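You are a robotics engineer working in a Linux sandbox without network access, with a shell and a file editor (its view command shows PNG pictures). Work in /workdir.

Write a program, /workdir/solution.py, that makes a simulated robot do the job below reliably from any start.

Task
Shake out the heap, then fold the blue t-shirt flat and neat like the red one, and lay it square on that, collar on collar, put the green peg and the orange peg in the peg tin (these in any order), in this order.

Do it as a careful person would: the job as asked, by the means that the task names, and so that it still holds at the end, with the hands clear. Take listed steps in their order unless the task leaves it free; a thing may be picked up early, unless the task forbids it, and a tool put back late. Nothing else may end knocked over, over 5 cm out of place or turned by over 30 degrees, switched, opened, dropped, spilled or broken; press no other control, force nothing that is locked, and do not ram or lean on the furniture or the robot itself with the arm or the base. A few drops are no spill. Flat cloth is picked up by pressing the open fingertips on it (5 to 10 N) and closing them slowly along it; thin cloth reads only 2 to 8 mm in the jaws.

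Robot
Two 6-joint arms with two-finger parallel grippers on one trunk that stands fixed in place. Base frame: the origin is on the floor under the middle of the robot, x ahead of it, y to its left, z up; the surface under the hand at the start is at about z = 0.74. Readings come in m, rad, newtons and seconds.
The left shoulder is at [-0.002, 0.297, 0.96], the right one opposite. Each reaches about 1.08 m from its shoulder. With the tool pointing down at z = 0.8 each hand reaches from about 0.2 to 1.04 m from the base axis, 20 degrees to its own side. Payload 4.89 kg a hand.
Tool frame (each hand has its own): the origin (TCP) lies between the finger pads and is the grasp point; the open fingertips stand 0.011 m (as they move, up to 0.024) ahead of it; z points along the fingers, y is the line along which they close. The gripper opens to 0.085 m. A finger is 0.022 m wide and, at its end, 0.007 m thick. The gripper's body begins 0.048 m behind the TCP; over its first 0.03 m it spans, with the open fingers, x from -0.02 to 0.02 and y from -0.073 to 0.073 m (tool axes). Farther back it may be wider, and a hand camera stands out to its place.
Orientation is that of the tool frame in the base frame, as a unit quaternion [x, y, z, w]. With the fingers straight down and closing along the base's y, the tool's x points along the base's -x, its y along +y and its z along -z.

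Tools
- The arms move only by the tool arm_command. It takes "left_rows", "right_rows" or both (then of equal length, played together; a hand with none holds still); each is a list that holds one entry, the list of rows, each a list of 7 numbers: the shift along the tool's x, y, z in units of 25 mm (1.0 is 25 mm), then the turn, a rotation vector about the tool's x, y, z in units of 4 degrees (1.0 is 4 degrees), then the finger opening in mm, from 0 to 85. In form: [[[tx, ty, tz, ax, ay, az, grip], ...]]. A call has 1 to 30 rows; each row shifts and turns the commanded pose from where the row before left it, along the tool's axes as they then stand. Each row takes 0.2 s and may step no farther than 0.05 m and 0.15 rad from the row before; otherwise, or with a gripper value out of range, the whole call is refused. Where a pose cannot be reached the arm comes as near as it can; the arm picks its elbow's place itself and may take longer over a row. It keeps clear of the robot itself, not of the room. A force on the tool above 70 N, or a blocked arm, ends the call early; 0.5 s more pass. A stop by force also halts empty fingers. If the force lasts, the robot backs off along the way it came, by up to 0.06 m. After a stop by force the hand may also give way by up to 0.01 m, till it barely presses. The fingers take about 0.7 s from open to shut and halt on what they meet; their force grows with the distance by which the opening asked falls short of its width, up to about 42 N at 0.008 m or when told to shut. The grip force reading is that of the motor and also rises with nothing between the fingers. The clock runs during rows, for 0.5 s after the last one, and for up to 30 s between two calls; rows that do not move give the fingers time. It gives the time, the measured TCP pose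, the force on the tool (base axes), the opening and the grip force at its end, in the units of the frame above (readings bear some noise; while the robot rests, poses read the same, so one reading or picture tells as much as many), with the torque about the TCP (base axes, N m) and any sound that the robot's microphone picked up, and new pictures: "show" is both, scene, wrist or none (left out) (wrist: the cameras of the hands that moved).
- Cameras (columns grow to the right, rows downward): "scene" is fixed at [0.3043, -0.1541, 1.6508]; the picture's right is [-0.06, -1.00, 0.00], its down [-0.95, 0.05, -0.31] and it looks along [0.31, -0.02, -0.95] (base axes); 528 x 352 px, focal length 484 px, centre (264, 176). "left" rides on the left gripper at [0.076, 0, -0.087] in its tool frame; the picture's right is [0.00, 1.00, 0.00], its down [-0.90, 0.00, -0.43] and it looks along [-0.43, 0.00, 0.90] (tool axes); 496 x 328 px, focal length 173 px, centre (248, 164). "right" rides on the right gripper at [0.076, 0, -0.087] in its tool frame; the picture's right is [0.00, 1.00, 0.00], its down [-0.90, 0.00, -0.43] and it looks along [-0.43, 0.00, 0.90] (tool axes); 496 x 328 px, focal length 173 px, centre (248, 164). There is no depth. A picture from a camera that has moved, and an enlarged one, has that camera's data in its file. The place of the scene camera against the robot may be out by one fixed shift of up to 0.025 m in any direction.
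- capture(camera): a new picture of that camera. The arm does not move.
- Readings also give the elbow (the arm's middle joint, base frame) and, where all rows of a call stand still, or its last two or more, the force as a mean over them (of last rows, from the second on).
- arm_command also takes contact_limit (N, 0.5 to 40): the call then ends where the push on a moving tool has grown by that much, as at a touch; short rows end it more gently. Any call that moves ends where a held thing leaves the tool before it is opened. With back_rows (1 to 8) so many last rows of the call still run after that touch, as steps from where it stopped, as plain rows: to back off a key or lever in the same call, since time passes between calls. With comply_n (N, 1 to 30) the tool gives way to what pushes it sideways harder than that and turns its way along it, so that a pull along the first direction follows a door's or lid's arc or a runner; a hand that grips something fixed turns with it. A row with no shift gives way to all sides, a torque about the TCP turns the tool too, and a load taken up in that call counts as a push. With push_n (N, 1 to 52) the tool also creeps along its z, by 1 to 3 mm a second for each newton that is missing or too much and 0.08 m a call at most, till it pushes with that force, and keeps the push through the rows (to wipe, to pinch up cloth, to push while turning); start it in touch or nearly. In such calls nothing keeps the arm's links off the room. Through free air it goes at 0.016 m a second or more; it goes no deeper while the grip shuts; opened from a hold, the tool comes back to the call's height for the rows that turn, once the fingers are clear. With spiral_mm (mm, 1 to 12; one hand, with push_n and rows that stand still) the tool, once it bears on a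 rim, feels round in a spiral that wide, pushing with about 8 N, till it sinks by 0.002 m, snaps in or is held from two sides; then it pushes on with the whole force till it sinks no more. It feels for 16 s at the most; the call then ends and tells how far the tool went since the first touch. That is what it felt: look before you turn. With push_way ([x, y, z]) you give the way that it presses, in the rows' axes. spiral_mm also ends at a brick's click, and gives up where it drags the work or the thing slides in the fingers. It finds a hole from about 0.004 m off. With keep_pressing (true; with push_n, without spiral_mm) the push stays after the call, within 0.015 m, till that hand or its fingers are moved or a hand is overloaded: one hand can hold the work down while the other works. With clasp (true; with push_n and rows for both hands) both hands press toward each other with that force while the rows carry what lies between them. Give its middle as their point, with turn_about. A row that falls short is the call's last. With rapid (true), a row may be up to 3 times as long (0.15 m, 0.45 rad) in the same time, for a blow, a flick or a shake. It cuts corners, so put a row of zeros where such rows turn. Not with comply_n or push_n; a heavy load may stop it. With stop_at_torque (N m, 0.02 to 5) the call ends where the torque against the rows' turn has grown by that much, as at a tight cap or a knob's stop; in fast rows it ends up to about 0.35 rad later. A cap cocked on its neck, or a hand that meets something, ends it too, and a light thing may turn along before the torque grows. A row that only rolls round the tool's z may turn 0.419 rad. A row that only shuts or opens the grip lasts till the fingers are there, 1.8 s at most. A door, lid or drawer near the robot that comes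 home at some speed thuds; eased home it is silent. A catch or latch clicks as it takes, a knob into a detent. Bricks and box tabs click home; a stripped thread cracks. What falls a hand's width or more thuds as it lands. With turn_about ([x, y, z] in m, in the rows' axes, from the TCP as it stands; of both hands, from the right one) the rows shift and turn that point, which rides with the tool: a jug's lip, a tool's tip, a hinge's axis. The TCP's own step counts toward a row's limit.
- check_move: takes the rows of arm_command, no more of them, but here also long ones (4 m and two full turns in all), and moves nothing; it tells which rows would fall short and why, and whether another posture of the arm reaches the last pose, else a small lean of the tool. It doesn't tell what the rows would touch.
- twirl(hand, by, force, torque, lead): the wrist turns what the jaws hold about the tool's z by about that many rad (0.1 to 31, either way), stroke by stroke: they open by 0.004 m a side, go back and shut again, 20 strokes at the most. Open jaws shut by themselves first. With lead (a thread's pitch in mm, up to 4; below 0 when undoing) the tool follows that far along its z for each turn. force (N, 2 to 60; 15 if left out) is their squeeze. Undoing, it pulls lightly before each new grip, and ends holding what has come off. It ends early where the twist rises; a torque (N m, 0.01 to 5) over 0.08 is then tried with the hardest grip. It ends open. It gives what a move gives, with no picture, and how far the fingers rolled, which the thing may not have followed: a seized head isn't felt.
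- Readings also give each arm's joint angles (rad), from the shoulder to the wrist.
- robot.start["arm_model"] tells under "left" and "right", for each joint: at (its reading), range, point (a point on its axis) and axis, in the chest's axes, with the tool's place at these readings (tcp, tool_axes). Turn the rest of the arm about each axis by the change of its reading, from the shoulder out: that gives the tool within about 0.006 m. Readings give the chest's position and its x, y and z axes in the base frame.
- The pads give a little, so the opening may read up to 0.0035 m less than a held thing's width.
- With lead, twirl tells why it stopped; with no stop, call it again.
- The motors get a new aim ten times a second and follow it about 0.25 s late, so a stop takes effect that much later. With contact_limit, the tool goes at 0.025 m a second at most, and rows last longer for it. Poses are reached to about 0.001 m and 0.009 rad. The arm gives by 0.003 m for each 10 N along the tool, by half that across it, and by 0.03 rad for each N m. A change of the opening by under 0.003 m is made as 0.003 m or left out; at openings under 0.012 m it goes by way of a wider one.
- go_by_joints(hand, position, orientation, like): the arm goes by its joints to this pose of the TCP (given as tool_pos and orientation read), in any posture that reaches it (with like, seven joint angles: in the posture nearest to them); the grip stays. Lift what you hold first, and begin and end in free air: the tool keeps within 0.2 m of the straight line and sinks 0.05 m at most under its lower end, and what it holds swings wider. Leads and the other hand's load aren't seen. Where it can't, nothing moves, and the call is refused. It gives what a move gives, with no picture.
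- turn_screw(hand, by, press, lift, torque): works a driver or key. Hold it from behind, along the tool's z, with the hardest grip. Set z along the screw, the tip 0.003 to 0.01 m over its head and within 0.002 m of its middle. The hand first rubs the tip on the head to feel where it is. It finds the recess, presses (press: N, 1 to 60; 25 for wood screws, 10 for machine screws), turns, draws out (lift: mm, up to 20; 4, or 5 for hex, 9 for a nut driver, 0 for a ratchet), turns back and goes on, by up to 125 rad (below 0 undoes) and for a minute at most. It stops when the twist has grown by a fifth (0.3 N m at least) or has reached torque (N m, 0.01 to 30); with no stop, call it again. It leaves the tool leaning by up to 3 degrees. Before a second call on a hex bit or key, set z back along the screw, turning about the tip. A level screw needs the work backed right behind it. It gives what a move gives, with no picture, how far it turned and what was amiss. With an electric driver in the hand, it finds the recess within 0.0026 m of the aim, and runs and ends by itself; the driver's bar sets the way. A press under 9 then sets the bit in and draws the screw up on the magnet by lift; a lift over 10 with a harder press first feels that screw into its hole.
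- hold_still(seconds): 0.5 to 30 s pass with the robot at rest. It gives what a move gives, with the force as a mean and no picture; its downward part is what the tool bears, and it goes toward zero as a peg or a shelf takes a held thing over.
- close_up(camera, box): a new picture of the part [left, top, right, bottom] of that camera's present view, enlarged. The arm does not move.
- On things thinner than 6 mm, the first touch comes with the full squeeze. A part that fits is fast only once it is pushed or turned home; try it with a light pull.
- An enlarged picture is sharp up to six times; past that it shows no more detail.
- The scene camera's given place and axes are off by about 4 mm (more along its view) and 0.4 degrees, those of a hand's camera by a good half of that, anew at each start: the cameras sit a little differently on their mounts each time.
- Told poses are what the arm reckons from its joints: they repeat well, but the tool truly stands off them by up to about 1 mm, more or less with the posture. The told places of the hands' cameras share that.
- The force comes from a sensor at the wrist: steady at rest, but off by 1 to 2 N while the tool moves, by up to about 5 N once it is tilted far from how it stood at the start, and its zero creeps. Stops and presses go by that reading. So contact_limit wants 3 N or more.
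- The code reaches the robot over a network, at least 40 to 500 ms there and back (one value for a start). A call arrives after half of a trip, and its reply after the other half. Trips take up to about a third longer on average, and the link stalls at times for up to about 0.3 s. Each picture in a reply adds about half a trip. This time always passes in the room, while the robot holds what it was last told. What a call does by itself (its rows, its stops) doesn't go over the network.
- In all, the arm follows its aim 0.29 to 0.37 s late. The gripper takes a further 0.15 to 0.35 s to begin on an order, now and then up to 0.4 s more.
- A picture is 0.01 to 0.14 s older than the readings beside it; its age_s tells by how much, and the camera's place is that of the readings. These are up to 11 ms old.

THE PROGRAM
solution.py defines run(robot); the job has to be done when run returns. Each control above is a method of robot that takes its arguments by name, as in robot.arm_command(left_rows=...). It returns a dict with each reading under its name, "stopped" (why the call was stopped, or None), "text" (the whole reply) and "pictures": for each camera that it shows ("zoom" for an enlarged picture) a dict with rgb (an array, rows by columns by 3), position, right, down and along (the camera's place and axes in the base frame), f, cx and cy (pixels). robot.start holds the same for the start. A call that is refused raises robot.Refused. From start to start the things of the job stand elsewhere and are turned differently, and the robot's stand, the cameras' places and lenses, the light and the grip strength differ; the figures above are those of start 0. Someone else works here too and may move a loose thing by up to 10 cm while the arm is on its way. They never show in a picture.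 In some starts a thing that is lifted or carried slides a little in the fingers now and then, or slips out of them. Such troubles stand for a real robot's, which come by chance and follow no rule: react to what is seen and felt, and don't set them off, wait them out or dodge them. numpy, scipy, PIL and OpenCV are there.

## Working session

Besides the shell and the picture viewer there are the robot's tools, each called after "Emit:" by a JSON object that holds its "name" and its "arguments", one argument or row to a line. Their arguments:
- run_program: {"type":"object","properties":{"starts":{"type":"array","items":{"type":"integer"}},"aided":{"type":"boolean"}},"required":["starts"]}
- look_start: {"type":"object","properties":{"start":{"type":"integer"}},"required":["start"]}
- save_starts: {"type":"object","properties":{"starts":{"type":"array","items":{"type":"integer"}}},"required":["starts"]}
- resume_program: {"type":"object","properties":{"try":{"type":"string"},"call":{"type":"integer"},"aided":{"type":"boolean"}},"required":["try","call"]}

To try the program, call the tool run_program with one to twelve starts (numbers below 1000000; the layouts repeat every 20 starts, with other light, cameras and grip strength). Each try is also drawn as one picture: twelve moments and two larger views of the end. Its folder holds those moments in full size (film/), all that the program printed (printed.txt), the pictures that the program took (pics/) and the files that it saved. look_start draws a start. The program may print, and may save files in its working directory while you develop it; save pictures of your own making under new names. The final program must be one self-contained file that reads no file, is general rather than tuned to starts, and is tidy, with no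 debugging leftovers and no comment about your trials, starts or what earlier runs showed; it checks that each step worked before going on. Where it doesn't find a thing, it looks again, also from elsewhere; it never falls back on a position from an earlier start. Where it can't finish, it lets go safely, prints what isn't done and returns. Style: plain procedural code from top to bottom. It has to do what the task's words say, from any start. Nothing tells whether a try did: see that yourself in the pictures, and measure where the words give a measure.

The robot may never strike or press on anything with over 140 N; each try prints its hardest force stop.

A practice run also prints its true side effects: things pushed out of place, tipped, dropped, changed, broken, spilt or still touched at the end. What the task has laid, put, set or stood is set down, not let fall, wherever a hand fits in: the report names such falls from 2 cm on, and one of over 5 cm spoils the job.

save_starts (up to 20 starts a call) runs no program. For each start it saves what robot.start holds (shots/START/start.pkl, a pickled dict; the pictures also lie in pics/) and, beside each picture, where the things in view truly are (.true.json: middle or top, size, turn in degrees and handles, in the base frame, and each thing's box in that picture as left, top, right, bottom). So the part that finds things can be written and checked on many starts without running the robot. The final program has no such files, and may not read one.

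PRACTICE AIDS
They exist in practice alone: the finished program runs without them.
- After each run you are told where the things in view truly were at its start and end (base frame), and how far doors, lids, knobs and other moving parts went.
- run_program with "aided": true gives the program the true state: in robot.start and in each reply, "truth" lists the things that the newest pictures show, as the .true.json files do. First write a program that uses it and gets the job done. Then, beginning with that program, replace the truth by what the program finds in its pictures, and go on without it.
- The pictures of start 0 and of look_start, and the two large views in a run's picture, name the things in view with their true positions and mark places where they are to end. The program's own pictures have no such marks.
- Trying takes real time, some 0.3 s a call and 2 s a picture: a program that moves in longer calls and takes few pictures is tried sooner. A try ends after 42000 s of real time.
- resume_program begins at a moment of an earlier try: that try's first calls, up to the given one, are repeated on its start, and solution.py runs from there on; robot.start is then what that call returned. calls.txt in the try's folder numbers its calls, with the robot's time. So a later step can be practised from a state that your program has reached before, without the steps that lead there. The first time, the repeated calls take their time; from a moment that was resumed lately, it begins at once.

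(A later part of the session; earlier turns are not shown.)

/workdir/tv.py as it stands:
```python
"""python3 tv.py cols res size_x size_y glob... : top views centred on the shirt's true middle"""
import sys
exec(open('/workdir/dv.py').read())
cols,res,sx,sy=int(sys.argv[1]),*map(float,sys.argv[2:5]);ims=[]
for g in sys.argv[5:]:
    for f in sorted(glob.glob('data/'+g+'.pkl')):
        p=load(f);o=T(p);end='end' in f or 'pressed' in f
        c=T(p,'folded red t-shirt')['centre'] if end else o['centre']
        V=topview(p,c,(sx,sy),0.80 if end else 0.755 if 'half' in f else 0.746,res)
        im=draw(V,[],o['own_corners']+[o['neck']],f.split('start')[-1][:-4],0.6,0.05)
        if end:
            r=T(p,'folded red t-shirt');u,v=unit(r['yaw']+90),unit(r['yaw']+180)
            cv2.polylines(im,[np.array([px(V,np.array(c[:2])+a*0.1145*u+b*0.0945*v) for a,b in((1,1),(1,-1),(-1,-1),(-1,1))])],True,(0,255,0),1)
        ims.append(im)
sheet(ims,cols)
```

View /workdir/v/a.png

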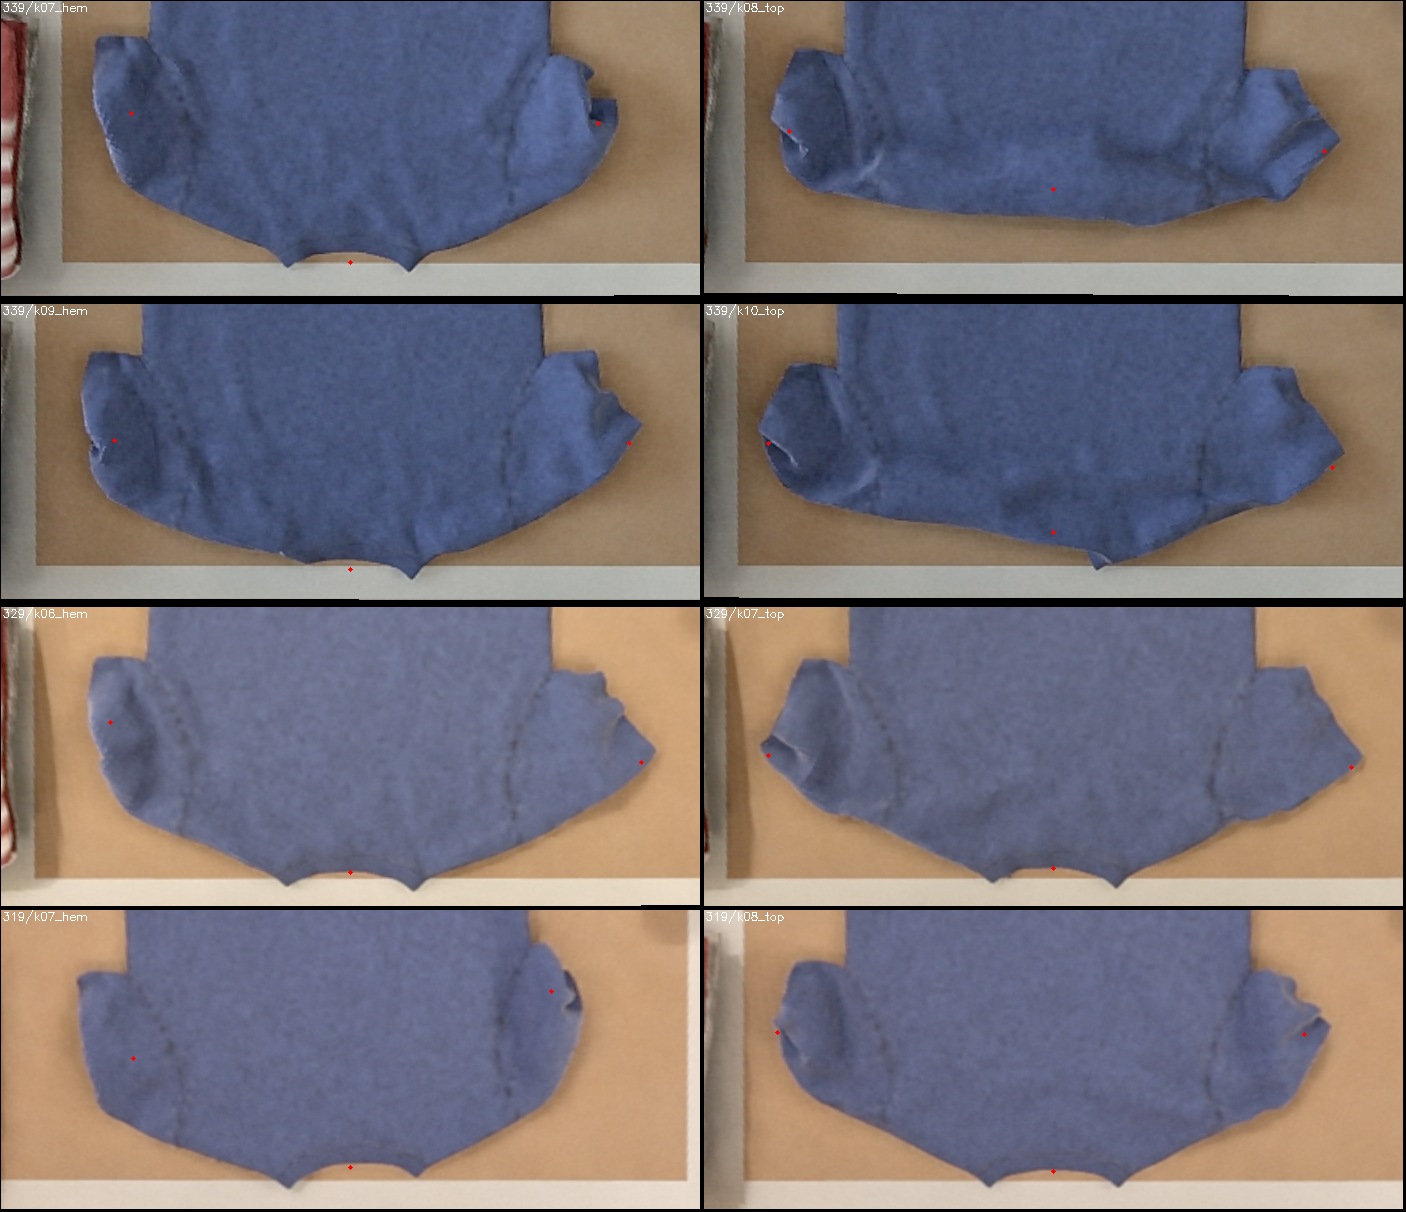

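```bash
cd /workdir; grep -h "fold_in_half\|pinch" data/013_start329/log.txt data/013_start338/log.txt | grep -B1 -A0 "fold_in_half" | grep "fold_in_half" | cut -c1-170; echo; grep -v "find_hem -> None\|seen" data/013_start325/log.txt | cut -c1-175 | sed -n 1,110p
```

```text
57 fold_in_half/pinch t=166.8 l:[ 0.323 -0.345  0.746] F[0 0 1] o=36.5  
58 fold_in_half/pinch t=171.9 l:[ 0.323 -0.346  0.745] F[-1  1  6] o=1.9  
59 fold_in_half t=173.4 l:[ 0.323 -0.345  0.749] F[1 0 2] o=1.9  
60 fold_in_half/pinch t=177.7 r:[ 0.311 -0.471  0.75 ] F[1 0 0] o=36.5  
61 fold_in_half/pinch t=185.6 r:[ 0.312 -0.471  0.745] F[2 0 8] o=5.9  
62 fold_in_half t=186.5 r:[ 0.311 -0.47   0.75 ] F[1 1 0] o=5.7  
63 fold_in_half t=187.7 l:[ 0.308 -0.345  0.781] F[ 1  1 -1] o=1.9 r:[ 0.296 -0.471  0.783] F[ 1  0 -1] o=5.7  
64 fold_in_half t=189.6 l:[ 0.458 -0.345  0.889] F[ 1  0 -1] o=1.9 r:[ 0.446 -0.47   0.893] F[ 0  1 -1] o=5.7  
65 fold_in_half t=192.9 r:[ 0.446 -0.472  0.893] F[0 0 0] o=0.0  
170 fold_in_half/pinch t=515.6 l:[ 0.326 -0.342  0.751] F[0 0 0] o=36.5  
171 fold_in_half/pinch t=523.5 l:[ 0.327 -0.342  0.744] F[1 0 7] o=5.7  
172 fold_in_half t=525.7 l:[ 0.327 -0.342  0.748] F[2 1 2] o=1.9  
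173 fold_in_half/pinch t=529.4 r:[ 0.309 -0.461  0.751] F[0 0 0] o=35.9  
174 fold_in_half/pinch t=533.7 r:[ 0.309 -0.461  0.745] F[ 1  1 10] o=2.4  
175 fold_in_half t=534.6 r:[ 0.308 -0.461  0.749] F[ 1  0 -1] o=1.9  
176 fold_in_half t=535.7 l:[ 0.311 -0.341  0.779] F[ 0  1 -1] o=1.9 r:[ 0.293 -0.46   0.781] F[ 2  0 -1] o=1.9  
177 fold_in_half/turn_over t=539.5 l:[ 0.709 -0.355  0.76 ] F[0 0 0] o=1.9 r:[ 0.72  -0.474  0.76 ] F[1 0 0] o=1.9  
178 fold_in_half/release t=542.4 l:[ 0.723 -0.356  0.829] F[ 1  1 -2] o=30.0 r:[ 0.735 -0.474  0.829] F[ 1  0 -1] o=30.0  
119 fold_in_half/pinch t=386.1 l:[ 0.352 -0.283  0.75 ] F[0 1 0] o=36.0  
120 fold_in_half/pinch t=394.8 l:[ 0.353 -0.283  0.743] F[2 1 7] o=6.8  
121 fold_in_half t=397.0 l:[ 0.352 -0.283  0.748] F[1 0 2] o=2.0  
122 fold_in_half/pinch t=401.4 r:[ 0.355 -0.406  0.749] F[0 0 0] o=36.0  
123 fold_in_half/pinch t=405.8 r:[ 0.356 -0.406  0.744] F[1 0 6] o=2.8  
124 fold_in_half t=406.8 r:[ 0.355 -0.406  0.749] F[1 0 1] o=2.4  
125 fold_in_half t=408.2 l:[ 0.323 -0.285  0.779] F[1 0 0] o=2.0 r:[ 0.326 -0.408  0.781] F[1 0 0] o=2.4  
126 fold_in_half/turn_over t=412.0 l:[ 0.722 -0.255  0.761] F[1 0 0] o=2.0 r:[ 0.737 -0.379  0.76 ] F[0 0 1] o=2.4  
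127 fold_in_half/release t=414.9 l:[ 0.737 -0.254  0.831] F[1 0 0] o=30.0 r:[ 0.751 -0.379  0.83 ] F[0 0 0] o=30.4  

5 1 {'relay': 1, 'test': 'scramble', 'pegs': 0, 'seed': 3}
1 look t=1.7 l:[0.52 0.13 1.02] F[1 0 0] o=36.1 r:[ 0.576 -0.371  1.187] F[-1  0  0] o=85.1  
     find_mat -> {'low': ([ 0.289, -0.649]), 'high': ([ 0.784, -0.091]), 'middle': ([ 0.536, -0.37 ]), 'warm': (0.805), 'red': (0.356)}
3 look t=5.5 l:[0.5  0.45 1.02] F[0 0 0] o=36.1 r:[0.481 0.031 1.014] F[0 1 1] o=85.1  
     find_pile -> {'frame': (([0.404, 0.004]), (-1.991)), 'length': (0.216), 'width': (0.172), 'right': (-0.086)}
5 look t=9.4 l:[0.536 0.132 1.02 ] F[ 0 -1 -1] o=36.1 r:[ 0.592 -0.37   1.131] F[-1  1  0] o=85.1  
7 pinch t=13.2 r:[ 0.574 -0.344  0.772] F[0 0 2] o=40.3  
8 pinch t=19.3 r:[ 0.574 -0.345  0.753] F[-1  1  6] o=1.5  
9  t=25.6 r:[ 0.552 -0.418  0.837] F[-1  0  0] o=1.5  
10 release t=28.5 r:[ 0.552 -0.418  0.917] F[0 1 0] o=29.6  
11 look t=32.5 l:[0.537 0.129 1.02 ] F[0 0 0] o=36.1 r:[ 0.593 -0.371  1.132] F[-1  1  0] o=85.1  
     far_ends -> [([ 0.619, -0.361]), ([ 0.5  , -0.451])]
13 shake_out/pinch t=37.2 l:[ 0.618 -0.362  0.751] F[ 1 -1  3] o=39.9 r:[ 0.501 -0.45   0.749] F[0 0 1] o=40.3  
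14 shake_out/pinch t=46.6 l:[ 0.618 -0.364  0.749] F[0 0 7] o=6.1 r:[ 0.501 -0.449  0.748] F[0 1 7] o=8.0  
15 shake_out t=49.3 l:[ 0.586 -0.226  1.106] F[ 1 -1  0] o=3.4 r:[ 0.587 -0.477  1.107] F[ 0  2 -2] o=6.8  
16 shake_out t=51.2 l:[ 0.586 -0.191  1.109] F[0 0 0] o=3.4 r:[ 0.586 -0.511  1.108] F[ 1  2 -1] o=0.0  stopped in row 2 (right hand): the held thing left the tool; the comman
17 shake_out/shake t=53.7 l:[ 0.586 -0.191  1.109] F[ 0 -1 -1] o=3.4 r:[ 0.586 -0.511  1.108] F[ 0  2 -1] o=0.0  
PRINT While spreading the t-shirt, the cloth slipped out of the fingers.
18 let_go t=56.4 l:[ 0.536 -0.209  0.8  ] F[0 0 0] o=3.4 r:[ 0.536 -0.53   0.801] F[ 1  1 -1] o=0.0  
19 let_go t=59.2 l:[ 0.537 -0.209  0.759] F[0 0 4] o=3.4 r:[ 0.537 -0.53   0.756] F[ 0  2 -1] o=0.0  stopped in row 2 (left hand): the force on the tool changed by as much as 
20 let_go/release t=62.1 l:[ 0.536 -0.209  0.838] F[ 0  0 -1] o=36.5 r:[ 0.536 -0.53   0.836] F[ 0  1 -1] o=36.1  
21 look t=65.4 l:[0.537 0.13  1.02 ] F[ 0  0 -1] o=36.5 r:[ 0.593 -0.371  1.133] F[ 0  0 -1] o=85.1  
     far_ends -> [([ 0.524, -0.12 ]), ([ 0.615, -0.223])]
23 shake_out/pinch t=68.6 l:[ 0.523 -0.119  0.747] F[0 0 0] o=40.3 r:[ 0.614 -0.223  0.749] F[-1  1  0] o=40.3  
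24 shake_out/pinch t=77.5 l:[ 0.525 -0.121  0.743] F[-1 -1  7] o=4.2 r:[ 0.614 -0.223  0.743] F[-2  1  8] o=5.7  
25 shake_out t=80.6 l:[ 0.586 -0.227  1.106] F[1 0 0] o=3.4 r:[ 0.584 -0.475  1.107] F[ 1  2 -2] o=5.7  
26 shake_out t=84.1 l:[ 0.587 -0.158  1.111] F[ 0 -2  0] o=3.4 r:[ 0.587 -0.542  1.109] F[ 0  4 -2] o=5.7  
27 shake_out/shake t=86.4 l:[ 0.586 -0.158  1.112] F[ 0 -3 -1] o=3.4 r:[ 0.587 -0.542  1.11 ] F[ 2  3 -1] o=5.7  
28 shake_out t=90.1 l:[ 0.418 -0.158  0.762] F[ 1 -2  0] o=3.4 r:[ 0.418 -0.542  0.762] F[1 3 0] o=5.7  
     front_is_up -> False
30 shake_out/release t=93.2 l:[ 0.418 -0.138  0.841] F[0 0 0] o=29.6 r:[ 0.418 -0.562  0.842] F[ 0  1 -1] o=30.4  
31 look t=96.5 l:[0.537 0.129 1.021] F[0 0 0] o=36.5 r:[ 0.592 -0.37   1.133] F[-1  1 -1] o=85.1  
     far_ends -> [([ 0.443, -0.171]), ([ 0.686, -0.367])]
33 shake_out/pinch t=99.9 l:[ 0.442 -0.171  0.748] F[0 0 2] o=40.7 r:[ 0.686 -0.366  0.749] F[-1  1  0] o=39.9  
34 shake_out/pinch t=109.2 l:[ 0.443 -0.172  0.748] F[-1 -2  7] o=6.8 r:[ 0.684 -0.366  0.744] F[-1  0  7] o=3.4  
35 shake_out t=112.1 l:[ 0.585 -0.195  1.107] F[0 0 0] o=2.3 r:[ 0.588 -0.505  1.107] F[0 0 0] o=3.0  
36 shake_out t=114.3 l:[ 0.585 -0.167  1.109] F[ 0 -4  0] o=2.3 r:[ 0.587 -0.534  1.109] F[ 0  5 -1] o=3.0  stopped in row 1 (right hand): the force on the tool changed by as 
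37 shake_out/shake t=116.6 l:[ 0.585 -0.166  1.11 ] F[ 1 -3  0] o=2.3 r:[ 0.586 -0.533  1.109] F[ 0  5 -1] o=3.0  
38 shake_out t=120.5 l:[ 0.417 -0.174  0.763] F[ 1 -1  0] o=2.3 r:[ 0.418 -0.528  0.763] F[ 1  2 -2] o=3.0  
     front_is_up -> True
40 shake_out t=123.2 l:[ 0.377 -0.174  1.099] F[ 0 -2 -1] o=2.3 r:[ 0.376 -0.527  1.1  ] F[ 0  2 -1] o=3.0  
41 shake_out t=126.5 l:[ 0.657 -0.175  0.764] F[ 0 -1  0] o=2.3 r:[ 0.657 -0.526  0.763] F[ 0  2 -1] o=3.0  
42 shake_out/release t=129.4 l:[ 0.657 -0.155  0.844] F[ 1 -1  0] o=30.4 r:[ 0.657 -0.547  0.843] F[ 1  2 -1] o=30.4  
43 look t=133.1 l:[0.536 0.13  1.019] F[0 0 0] o=36.5 r:[ 0.592 -0.372  1.133] F[-1  1  0] o=85.1  
     far_ends -> [([ 0.659, -0.143]), ([ 0.383, -0.491])]
45 shake_out/pinch t=137.9 l:[ 0.662 -0.141  0.762] F[-5  5 26] o=40.7 r:[ 0.381 -0.488  0.75 ] F[0 1 1] o=39.9  
    SHORT left 0.014
46 shake_out/pinch t=146.2 l:[ 0.661 -0.138  0.764] F[2 0 5] o=0.0 r:[ 0.382 -0.487  0.745] F[1 2 2] o=5.3  
47 pinch/release t=150.1 l:[ 0.661 -0.138  0.831] F[0 0 0] o=39.9 r:[ 0.381 -0.487  0.811] F[ 0  1 -1] o=40.3  
PRINT While spreading the t-shirt, the t-shirt could not be gripped.
48 let_go/release t=152.8 l:[ 0.661 -0.138  0.911] F[ 1 -1  0] o=36.1 r:[ 0.38  -0.488  0.891] F[ 1  1 -1] o=36.5  
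49 look t=156.5 l:[0.537 0.13  1.021] F[ 0 -1 -1] o=36.1 r:[ 0.592 -0.37   1.133] F[-1  0 -1] o=85.1  
     far_ends -> [([ 0.659, -0.15 ]), ([ 0.379, -0.489])]
51 shake_out/pinch t=160.9 l:[ 0.656 -0.151  0.747] F[0 0 0] o=39.9 r:[ 0.38  -0.488  0.747] F[0 1 0] o=39.9  
52 shake_out/pinch t=169.4 l:[ 0.657 -0.153  0.742] F[-1  2 10] o=6.1 r:[ 0.38  -0.487  0.744] F[1 1 2] o=6.1  
53 shake_out t=172.1 l:[ 0.586 -0.135  1.105] F[ 0 -1 -1] o=5.7 r:[ 0.588 -0.566  1.107] F[ 1  3 -1] o=6.1  
54 shake_out t=173.0 l:[ 0.587 -0.133  1.11 ] F[0 0 0] o=5.7 r:[ 0.587 -0.567  1.109] F[ 1  2 -1] o=6.1  
55 shake_out/shake t=175.5 l:[ 0.587 -0.133  1.111] F[ 1 -1  0] o=5.7 r:[ 0.587 -0.567  1.11 ] F[ 0  2 -1] o=6.1  
56 shake_out t=179.2 l:[ 0.418 -0.133  0.763] F[ 1 -1  0] o=5.7 r:[ 0.415 -0.567  0.764] F[ 0  1 -1] o=6.1  
     front_is_up -> False
58 shake_out/release t=182.2 l:[ 0.417 -0.113  0.842] F[ 0  0 -1] o=30.4 r:[ 0.416 -0.587  0.844] F[1 2 0] o=30.0  
59 look t=185.5 l:[0.536 0.131 1.02 ] F[0 0 0] o=36.5 r:[ 0.592 -0.37   1.132] F[-1  0  0] o=85.1  
     far_ends -> [([ 0.403, -0.122]), ([ 0.658, -0.434])]
61 shake_out/pinch t=188.9 l:[ 0.402 -0.122  0.748] F[0 0 1] o=40.3 r:[ 0.656 -0.433  0.748] F[0 1 0] o=39.9  
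62 shake_out/pinch t=194.0 l:[ 0.403 -0.122  0.742] F[0 0 5] o=0.0 r:[ 0.655 -0.433  0.744] F[-1 -1  7] o=3.4  
63 pinch/release t=197.3 l:[ 0.404 -0.123  0.81 ] F[1 0 0] o=39.9 r:[ 0.655 -0.432  0.811] F[ 0  0 -2] o=40.3  
PRINT While spreading the t-shirt, the t-shirt could not be gripped.
64 let_go/release t=200.0 l:[ 0.403 -0.122  0.889] F[1 0 0] o=36.1 r:[ 0.655 -0.432  0.89 ] F[-1  0 -1] o=36.5  
65 look t=202.2 l:[0.536 0.13  1.021] F[ 0  0 -1] o=36.1 r:[ 0.592 -0.371  1.134] F[-1  1  0] o=85.1  
     far_ends -> [([ 0.405, -0.123]), ([ 0.659, -0.436])]
67 shake_out/pinch t=205.6 l:[ 0.403 -0.122  0.748] F[0 0 0] o=39.9 r:[ 0.658 -0.438  0.748] F[0 1 0] o=39.9  
68 shake_out/pinch t=219.3 l:[ 0.404 -0.123  0.742] F[-1  0  8] o=0.0 r:[ 0.657 -0.437  0.744] F[-1  1  7] o=3.4  
69 pinch/release t=222.8 l:[ 0.404 -0.122  0.81 ] F[ 0 -1  0] o=39.9 r:[ 0.657 -0.437  0.81 ] F[0 1 0] o=40.3  
PRINT While spreading the t-shirt, the t-shirt could not be gripped.
70 let_go/release t=225.5 l:[ 0.405 -0.123  0.889] F[0 0 0] o=36.1 r:[ 0.656 -0.437  0.89 ] F[ 0  1 -1] o=36.5  
71 look t=228.3 l:[0.536 0.13  1.021] F[0 0 0] o=36.1 r:[ 0.593 -0.371  1.133] F[0 1 0] o=85.1  
     far_ends -> [([ 0.407, -0.123]), ([ 0.402, -0.577])]
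73 shake_out/pinch t=232.7 l:[ 0.409 -0.123  0.747] F[0 0 0] o=39.9 r:[ 0.401 -0.577  0.749] F[0 2 0] o=40.7  
74 shake_out/pinch t=236.6 l:[ 0.407 -0.125  0.742] F[-2  1  8] o=2.3 r:[ 0.401 -0.575  0.743] F[0 2 6] o=4.2  
75 shake_out t=239.5 l:[ 0.587 -0.126  1.108] F[ 0 -1  0] o=2.3 r:[ 0.587 -0.576  1.107] F[ 0  1 -1] o=4.2  
76 shake_out t=240.4 l:[ 0.587 -0.125  1.11 ] F[ 1 -1 -1] o=2.3 r:[ 0.587 -0.575  1.111] F[ 0  1 -1] o=4.2  
77 shake_out/shake t=242.9 l:[ 0.587 -0.125  1.11 ] F[0 0 0] o=2.3 r:[ 0.586 -0.575  1.11 ] F[ 1  1 -2] o=4.2  
78 shake_out t=246.7 l:[ 0.416 -0.124  0.762] F[1 0 0] o=2.3 r:[ 0.418 -0.575  0.763] F[ 1  2 -1] o=4.2  
     front_is_up -> False
80 shake_out/release t=249.6 l:[ 0.416 -0.104  0.843] F[ 0 -1  0] o=30.4 r:[ 0.418 -0.596  0.843] F[ 0  1 -1] o=30.0  
81 look t=253.3 l:[0.536 0.13  1.021] F[ 0 -1  0] o=36.5 r:[ 0.591 -0.37   1.133] F[-1  1 -1] o=85.1  
     far_ends -> [([ 0.411, -0.124]), ([ 0.676, -0.428])]
83 shake_out/pinch t=256.6 l:[ 0.41  -0.124  0.749] F[0 0 0] o=40.3 r:[ 0.676 -0.427  0.749] F[0 1 0] o=39.9  
84 shake_out/pinch t=265.4 l:[ 0.412 -0.125  0.742] F[1 2 9] o=4.2 r:[ 0.675 -0.426  0.744] F[-1  0  9] o=3.0  
85 shake_out t=268.1 l:[ 0.587 -0.15   1.106] F[ 0 -1  0] o=3.4 r:[ 0.585 -0.549  1.106] F[ 1  2 -2] o=3.0  
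86 shake_out t=269.1 l:[ 0.587 -0.151  1.11 ] F[ 0 -1  0] o=3.4 r:[ 0.587 -0.549  1.11 ] F[ 1  2 -2] o=3.0  
87 shake_out/shake t=271.5 l:[ 0.587 -0.151  1.111] F[ 1 -1 -1] o=3.4 r:[ 0.587 -0.549  1.11 ] F[ 1  2 -1] o=3.0  
88 shake_out t=275.2 l:[ 0.416 -0.152  0.762] F[0 0 0] o=3.4 r:[ 0.417 -0.55   0.763] F[ 1  2 -1] o=3.0  
     front_is_up -> False
90 shake_out/release t=278.5 l:[ 0.416 -0.131  0.842] F[ 0 -1  0] o=29.6 r:[ 0.418 -0.569  0.842] F[ 2  2 -1] o=30.4  
91 look t=281.8 l:[0.536 0.13  1.022] F[ 0 -1  0] o=35.7 r:[ 0.593 -0.37   1.133] F[0 1 0] o=84.7  
     find_hem -> (([ 0.669, -0.347]), (1.250))
     find_back -> None
     front_is_up -> True
93 hang_by_hem/pinch t=286.4 l:[ 0.644 -0.225  0.748] F[ 0 -1  1] o=35.7 r:[ 0.652 -0.474  0.747] F[0 1 1] o=36.1  
94 hang_by_hem/pinch t=295.1 l:[ 0.644 -0.226  0.746] F[-1  1  8] o=6.5 r:[ 0.652 -0.473  0.745] F[-2  1  7] o=7.2  
95 hang_by_hem t=301.3 l:[ 0.643 -0.202  0.75 ] F[-1 -1  3] o=4.6 r:[ 0.396 -0.203  0.75 ] F[0 0 4] o=3.4  
96 hang_by_hem/release t=304.2 l:[ 0.642 -0.193  0.828] F[ 0 -1 -1] o=30.4 r:[ 0.395 -0.193  0.829] F[0 1 0] o=30.4  
97 look t=307.5 l:[0.537 0.13  1.02 ] F[ 0 -1  0] o=36.5 r:[ 0.594 -0.37   1.131] F[0 0 0] o=84.7  
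     find_hem -> (([ 0.513, -0.171]), (89.372))
     find_back -> None
     front_is_up -> False
99 hang_by_hem/pinch t=312.1 l:[ 0.388 -0.193  0.748] F[0 0 0] o=36.5 r:[ 0.638 -0.192  0.747] F[-1  0  1] o=36.5  
100 hang_by_hem/pinch t=320.6 l:[ 0.39  -0.195  0.746] F[1 0 8] o=6.1 r:[ 0.638 -0.192  0.745] F[-1 -1  7] o=6.8  
101 hang_by_hem t=324.5 l:[ 0.361 -0.231  1.216] F[ 0 -1  0] o=3.4 r:[ 0.363 -0.479  1.217] F[ 0  2 -1] o=3.4  
```

```bash
cd /workdir; ls data/013_start325; python3 tv.py 6 0.0025 0.6 0.7 '013_start325/k0[3-9]*' '013_start325/k1*' '013_start325/k2*' 2>&1 | tail -3
```

```text
k01_mat.pkl
k02_pile.pkl
k03_look.pkl
k04_look.pkl
k05_letgo.pkl
k06_scene.pkl
k07_lay1.pkl
k08_scene.pkl
k09_lay1.pkl
k10_letgo.pkl
k11_scene.pkl
k12_lay1.pkl
k13_letgo.pkl
k14_letgo.pkl
k15_scene.pkl
k16_lay1.pkl
k17_scene.pkl
k18_lay1.pkl
k19_hem.pkl
k20_hem.pkl
log.txt
```

View /workdir/v/a.png

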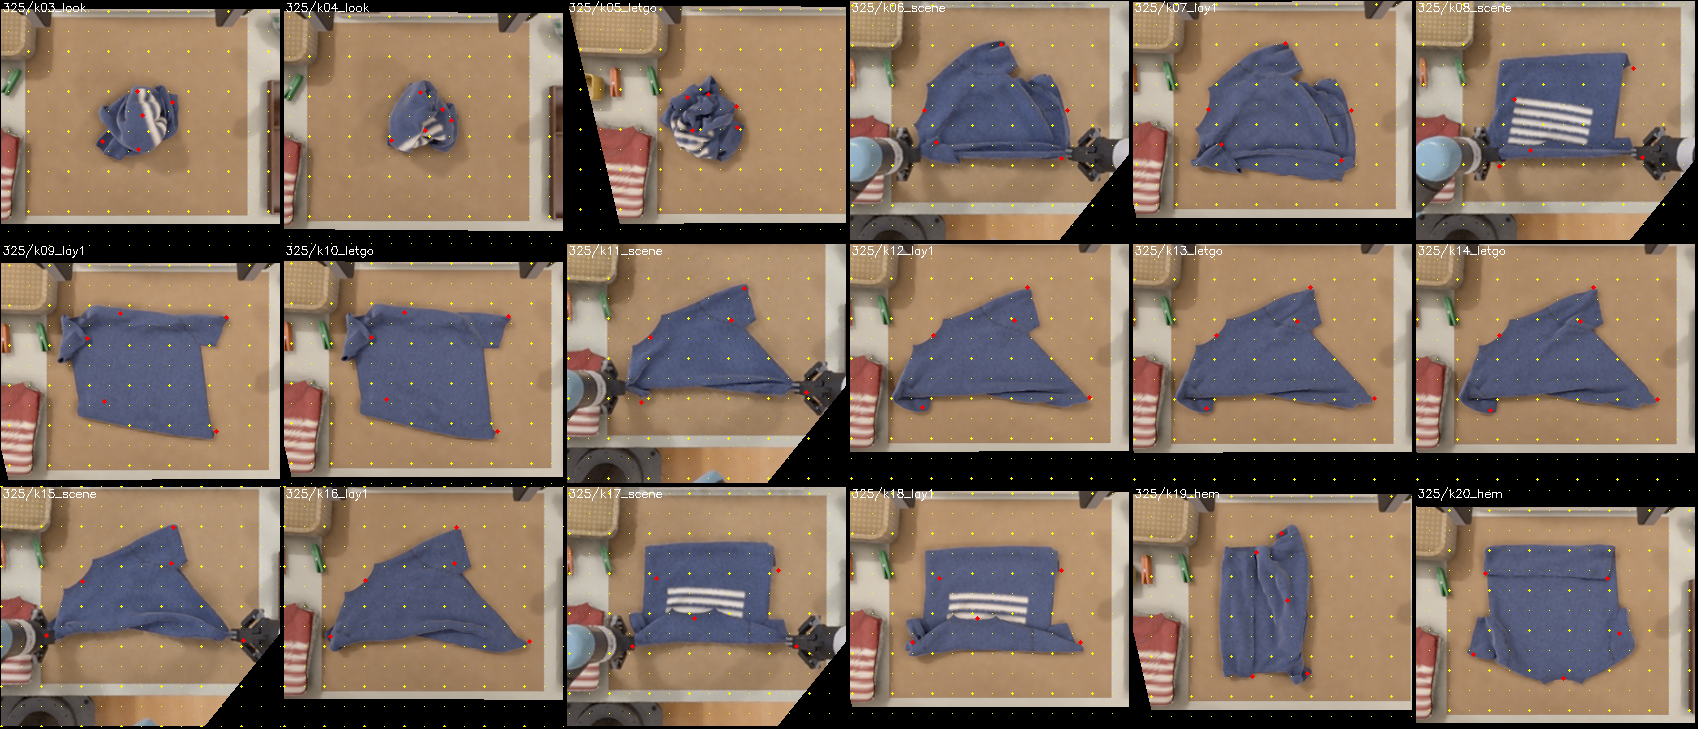

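```bash
cd /workdir; for d in data/012_start*; do echo -n "${d:14} "; grep -h "fold_in_half/pinch\|fold_in_half/turn_over\|fold_in_half t" $d/log.txt | sed -n 2,4p | grep -o "o=[0-9.]*" | tr '\n' ' '; echo; done; grep -h "measure_bundle\|find_stacked" data/012_start*/log.txt data/013_start*/log.txt | cut -c1-200
```

```text
300 o=5.9 o=2.5 o=2.5 o=2.5 o=2.5 o=2.5 
301 o=5.3 o=2.5 o=2.5 o=2.5 o=2.5 o=2.5 
303 o=5.2 o=1.6 o=2.9 o=1.6 o=2.9 o=1.6 
306 o=5.9 o=4.4 o=2.0 o=4.0 o=2.0 o=4.0 
307 o=0.0 o=2.0 o=36.0 o=36.0 o=7.5 o=3.2 
309 o=1.6 o=1.9 o=1.6 o=1.9 o=1.6 o=1.9 
310 o=2.9 o=4.8 o=2.4 o=4.5 o=2.4 o=4.5 
311 o=4.4 o=3.9 o=2.1 o=3.7 o=2.1 o=2.1 
313 o=6.8 o=6.0 o=2.8 o=3.6 o=2.8 o=3.6 
316 o=2.0 o=2.0 o=2.0 o=2.0 o=2.0 o=2.0 
317 o=7.1 o=3.7 o=2.3 o=3.7 o=2.3 o=3.7 
319 o=2.0 o=2.0 o=2.0 o=2.0 o=1.5 o=2.0 
     measure_bundle -> {'frame': (([ 0.539, -0.397]), (1.323)), 'width': (0.178), 'length': (0.231), 'excess': (0.001), 'askew': (-2.548)}
     measure_bundle -> {'frame': (([ 0.537, -0.397]), (1.409)), 'width': (0.178), 'length': (0.233), 'excess': (0.001), 'askew': (-1.905)}
     find_stacked -> ((([ 0.57 , -0.004]), (3.287)), True_)
     measure_bundle -> {'frame': (([ 0.52 , -0.306]), (-0.866)), 'width': (0.183), 'length': (0.236), 'excess': (0.003), 'askew': (3.001)}
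     measure_bundle -> {'frame': (([ 0.52 , -0.305]), (-0.835)), 'width': (0.183), 'length': (0.235), 'excess': (0.003), 'askew': (3.071)}
     find_stacked -> ((([0.464, 0.065]), (3.576)), True_)
     measure_bundle -> {'frame': (([ 0.513, -0.278]), (-2.499)), 'width': (0.183), 'length': (0.225), 'excess': (0.001), 'askew': (5.012)}
     measure_bundle -> {'frame': (([ 0.513, -0.278]), (-3.062)), 'width': (0.183), 'length': (0.225), 'excess': (0.001), 'askew': (6.060)}
     find_stacked -> ((([0.474, 0.077]), (1.325)), True_)
     measure_bundle -> {'frame': (([ 0.511, -0.331]), (0.278)), 'width': (0.186), 'length': (0.233), 'excess': (0.001), 'askew': (0.159)}
     measure_bundle -> {'frame': (([ 0.511, -0.331]), (0.278)), 'width': (0.186), 'length': (0.234), 'excess': (0.002), 'askew': (0.159)}
     measure_bundle -> {'frame': (([ 0.474, -0.353]), (-12.074)), 'width': (0.145), 'length': (0.187), 'excess': (0.048), 'askew': (-3.653)}
     measure_bundle -> {'frame': (([ 0.523, -0.338]), (-2.153)), 'width': (0.177), 'length': (0.236), 'excess': (0.009), 'askew': (2.878)}
     measure_bundle -> {'frame': (([ 0.521, -0.24 ]), (0.736)), 'width': (0.183), 'length': (0.225), 'excess': (0.003), 'askew': (1.417)}
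     measure_bundle -> {'frame': (([ 0.522, -0.24 ]), (1.090)), 'width': (0.183), 'length': (0.225), 'excess': (0.002), 'askew': (1.503)}
     find_stacked -> ((([0.462, 0.124]), (3.792)), True_)
     measure_bundle -> {'frame': (([ 0.52, -0.27]), (-1.215)), 'width': (0.186), 'length': (0.229), 'excess': (0.002), 'askew': (2.196)}
     measure_bundle -> {'frame': (([ 0.52, -0.27]), (-1.238)), 'width': (0.187), 'length': (0.229), 'excess': (0.001), 'askew': (2.242)}
     find_stacked -> ((([0.459, 0.102]), (7.077)), True_)
     measure_bundle -> {'frame': (([ 0.52 , -0.411]), (0.512)), 'width': (0.189), 'length': (0.232), 'excess': (0.001), 'askew': (-3.056)}
     measure_bundle -> {'frame': (([ 0.52 , -0.411]), (0.424)), 'width': (0.189), 'length': (0.230), 'excess': (0.001), 'askew': (-2.711)}
     find_stacked -> ((([ 0.466, -0.045]), (3.814)), True_)
     measure_bundle -> {'frame': (([ 0.517, -0.367]), (-1.107)), 'width': (0.178), 'length': (0.228), 'excess': (0.002), 'askew': (0.514)}
     measure_bundle -> {'frame': (([ 0.517, -0.367]), (-0.733)), 'width': (0.178), 'length': (0.228), 'excess': (0.002), 'askew': (0.228)}
     find_stacked -> ((([0.47 , 0.005]), (4.860)), True_)
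     measure_bundle -> {'frame': (([ 0.531, -0.441]), (3.828)), 'width': (0.184), 'length': (0.236), 'excess': (0.010), 'askew': (1.169)}
     measure_bundle -> {'frame': (([ 0.531, -0.441]), (3.817)), 'width': (0.183), 'length': (0.236), 'excess': (0.010), 'askew': (1.083)}
     find_stacked -> ((([ 0.583, -0.071]), (1.279)), True_)
     measure_bundle -> {'frame': (([ 0.537, -0.372]), (14.721)), 'width': (0.226), 'length': (0.240), 'excess': (0.021), 'askew': (3.520)}
     measure_bundle -> {'frame': (([ 0.52 , -0.426]), (3.033)), 'width': (0.172), 'length': (0.229), 'excess': (0.008), 'askew': (0.330)}
     find_stacked -> ((([ 0.527, -0.033]), (7.226)), True_)
     measure_bundle -> {'frame': (([ 0.545, -0.345]), (5.896)), 'width': (0.175), 'length': (0.229), 'excess': (0.009), 'askew': (-3.624)}
     find_stacked -> ((([0.57 , 0.027]), (4.531)), True_)
```

```bash
cd /workdir; cat /tmp/e2.py | head -30; python3 /tmp/e2.py 2>&1 | tail -24; python3 tv.py 6 0.001 0.3 0.28 '012_start*/k*_end' '013_start*/k*_end'
```

```text
exec(open('/workdir/dv.py').read())
mm=lambda a:np.round(np.array(a)*1000).astype(int)
for d in sorted(glob.glob('data/01[012]_start*')):
    fs=sorted(glob.glob(d+'/k*.pkl'));M=getmat(fs[0])
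    for f in fs:
        if not f.endswith('_end.pkl'):continue
        p=load(f);o=T(p)
        if not o or o['centre'][2]<0.78:continue
        r=T(p,'folded red t-shirt');F=(np.array(r['centre'][:2]),r['yaw']+90);V=topview(p,r['centre'],(0.36,0.4),PILE_TOP+0.012,0.0015)
        P=V['xy'][blobs(opened(V,closed(V,V['warm']<M['warm']-0.85,0.012),0.004))[0]];L=to_frame(F,P)
        st=L[:,0].max()-np.arange(0.04,0.18,0.01);l,rr=edges(L,st);C=centred(F,P,st);K=to_frame(C,P);a,b=edges(K,st)
        print(f[8:-4],'collar',mm(L[:,0].max()-0.1075),'mid',mm(abs((l+rr)/2).max()),'reach',mm(abs(L[:,1]).max()),'w',mm(np.median(a-b)),'wmax',mm(np.ptp(K[:,1])),'exc',mm(abs(K[:,1]).max()-np.median(a-b)/2),'hd',round(C[1]-F[1]),'red',round(opened(V,red_cloth(V),0.003).sum()*0.15**2))
_start262/k16_end collar -4 mid 6 reach 102 w 181 wmax 193 exc 6 hd -1 red 0
_start270/k14_end collar 0 mid 14 reach 111 w 190 wmax 206 exc 12 hd 3 red 1
_start273/k15_end collar 35 mid 9 reach 100 w 162 wmax 194 exc 20 hd -1 red 9
_start274/k15_end collar -6 mid 3 reach 106 w 203 wmax 211 exc 4 hd 2 red 0
_start283/k17_end collar 2 mid 15 reach 121 w 204 wmax 215 exc 5 hd 6 red 0
_start288/k16_end collar -5 mid 6 reach 99 w 187 wmax 195 exc 5 hd 1 red 1
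_start290/k16_end collar 0 mid 14 reach 116 w 189 wmax 204 exc 9 hd 5 red 0
_start293/k15_end collar 2 mid 8 reach 100 w 185 wmax 193 exc 5 hd 3 red 0
_start295/k16_end collar -4 mid 5 reach 105 w 196 wmax 203 exc 4 hd 4 red 2
_start295/k20_end collar -2 mid 10 reach 124 w 219 wmax 233 exc 11 hd 5 red 0
_start296/k16_end collar 1 mid 10 reach 108 w 187 wmax 197 exc 6 hd 5 red 2
_start297/k16_end collar 5 mid 9 reach 107 w 193 wmax 199 exc 4 hd 2 red 0
_start299/k17_end collar 0 mid 20 reach 114 w 176 wmax 188 exc 6 hd 8 red 0
_start300/k18_end collar 7 mid 7 reach 103 w 191 wmax 205 exc 7 hd 3 red 0
_start301/k18_end collar 10 mid 10 reach 104 w 191 wmax 200 exc 5 hd 4 red 0
_start303/k17_end collar 4 mid 10 reach 110 w 191 wmax 205 exc 7 hd 0 red 0
_start310/k17_end collar 4 mid 3 reach 101 w 192 wmax 202 exc 6 hd 1 red 0
_start311/k18_end collar 0 mid 11 reach 116 w 203 wmax 209 exc 4 hd 4 red 1
_start313/k17_end collar 6 mid 7 reach 107 w 192 wmax 202 exc 6 hd 5 red 1
_start316/k17_end collar 6 mid 5 reach 102 w 185 wmax 196 exc 6 hd -1 red 0
_start317/k17_end collar 15 mid 8 reach 105 w 194 wmax 206 exc 6 hd 6 red 0
```

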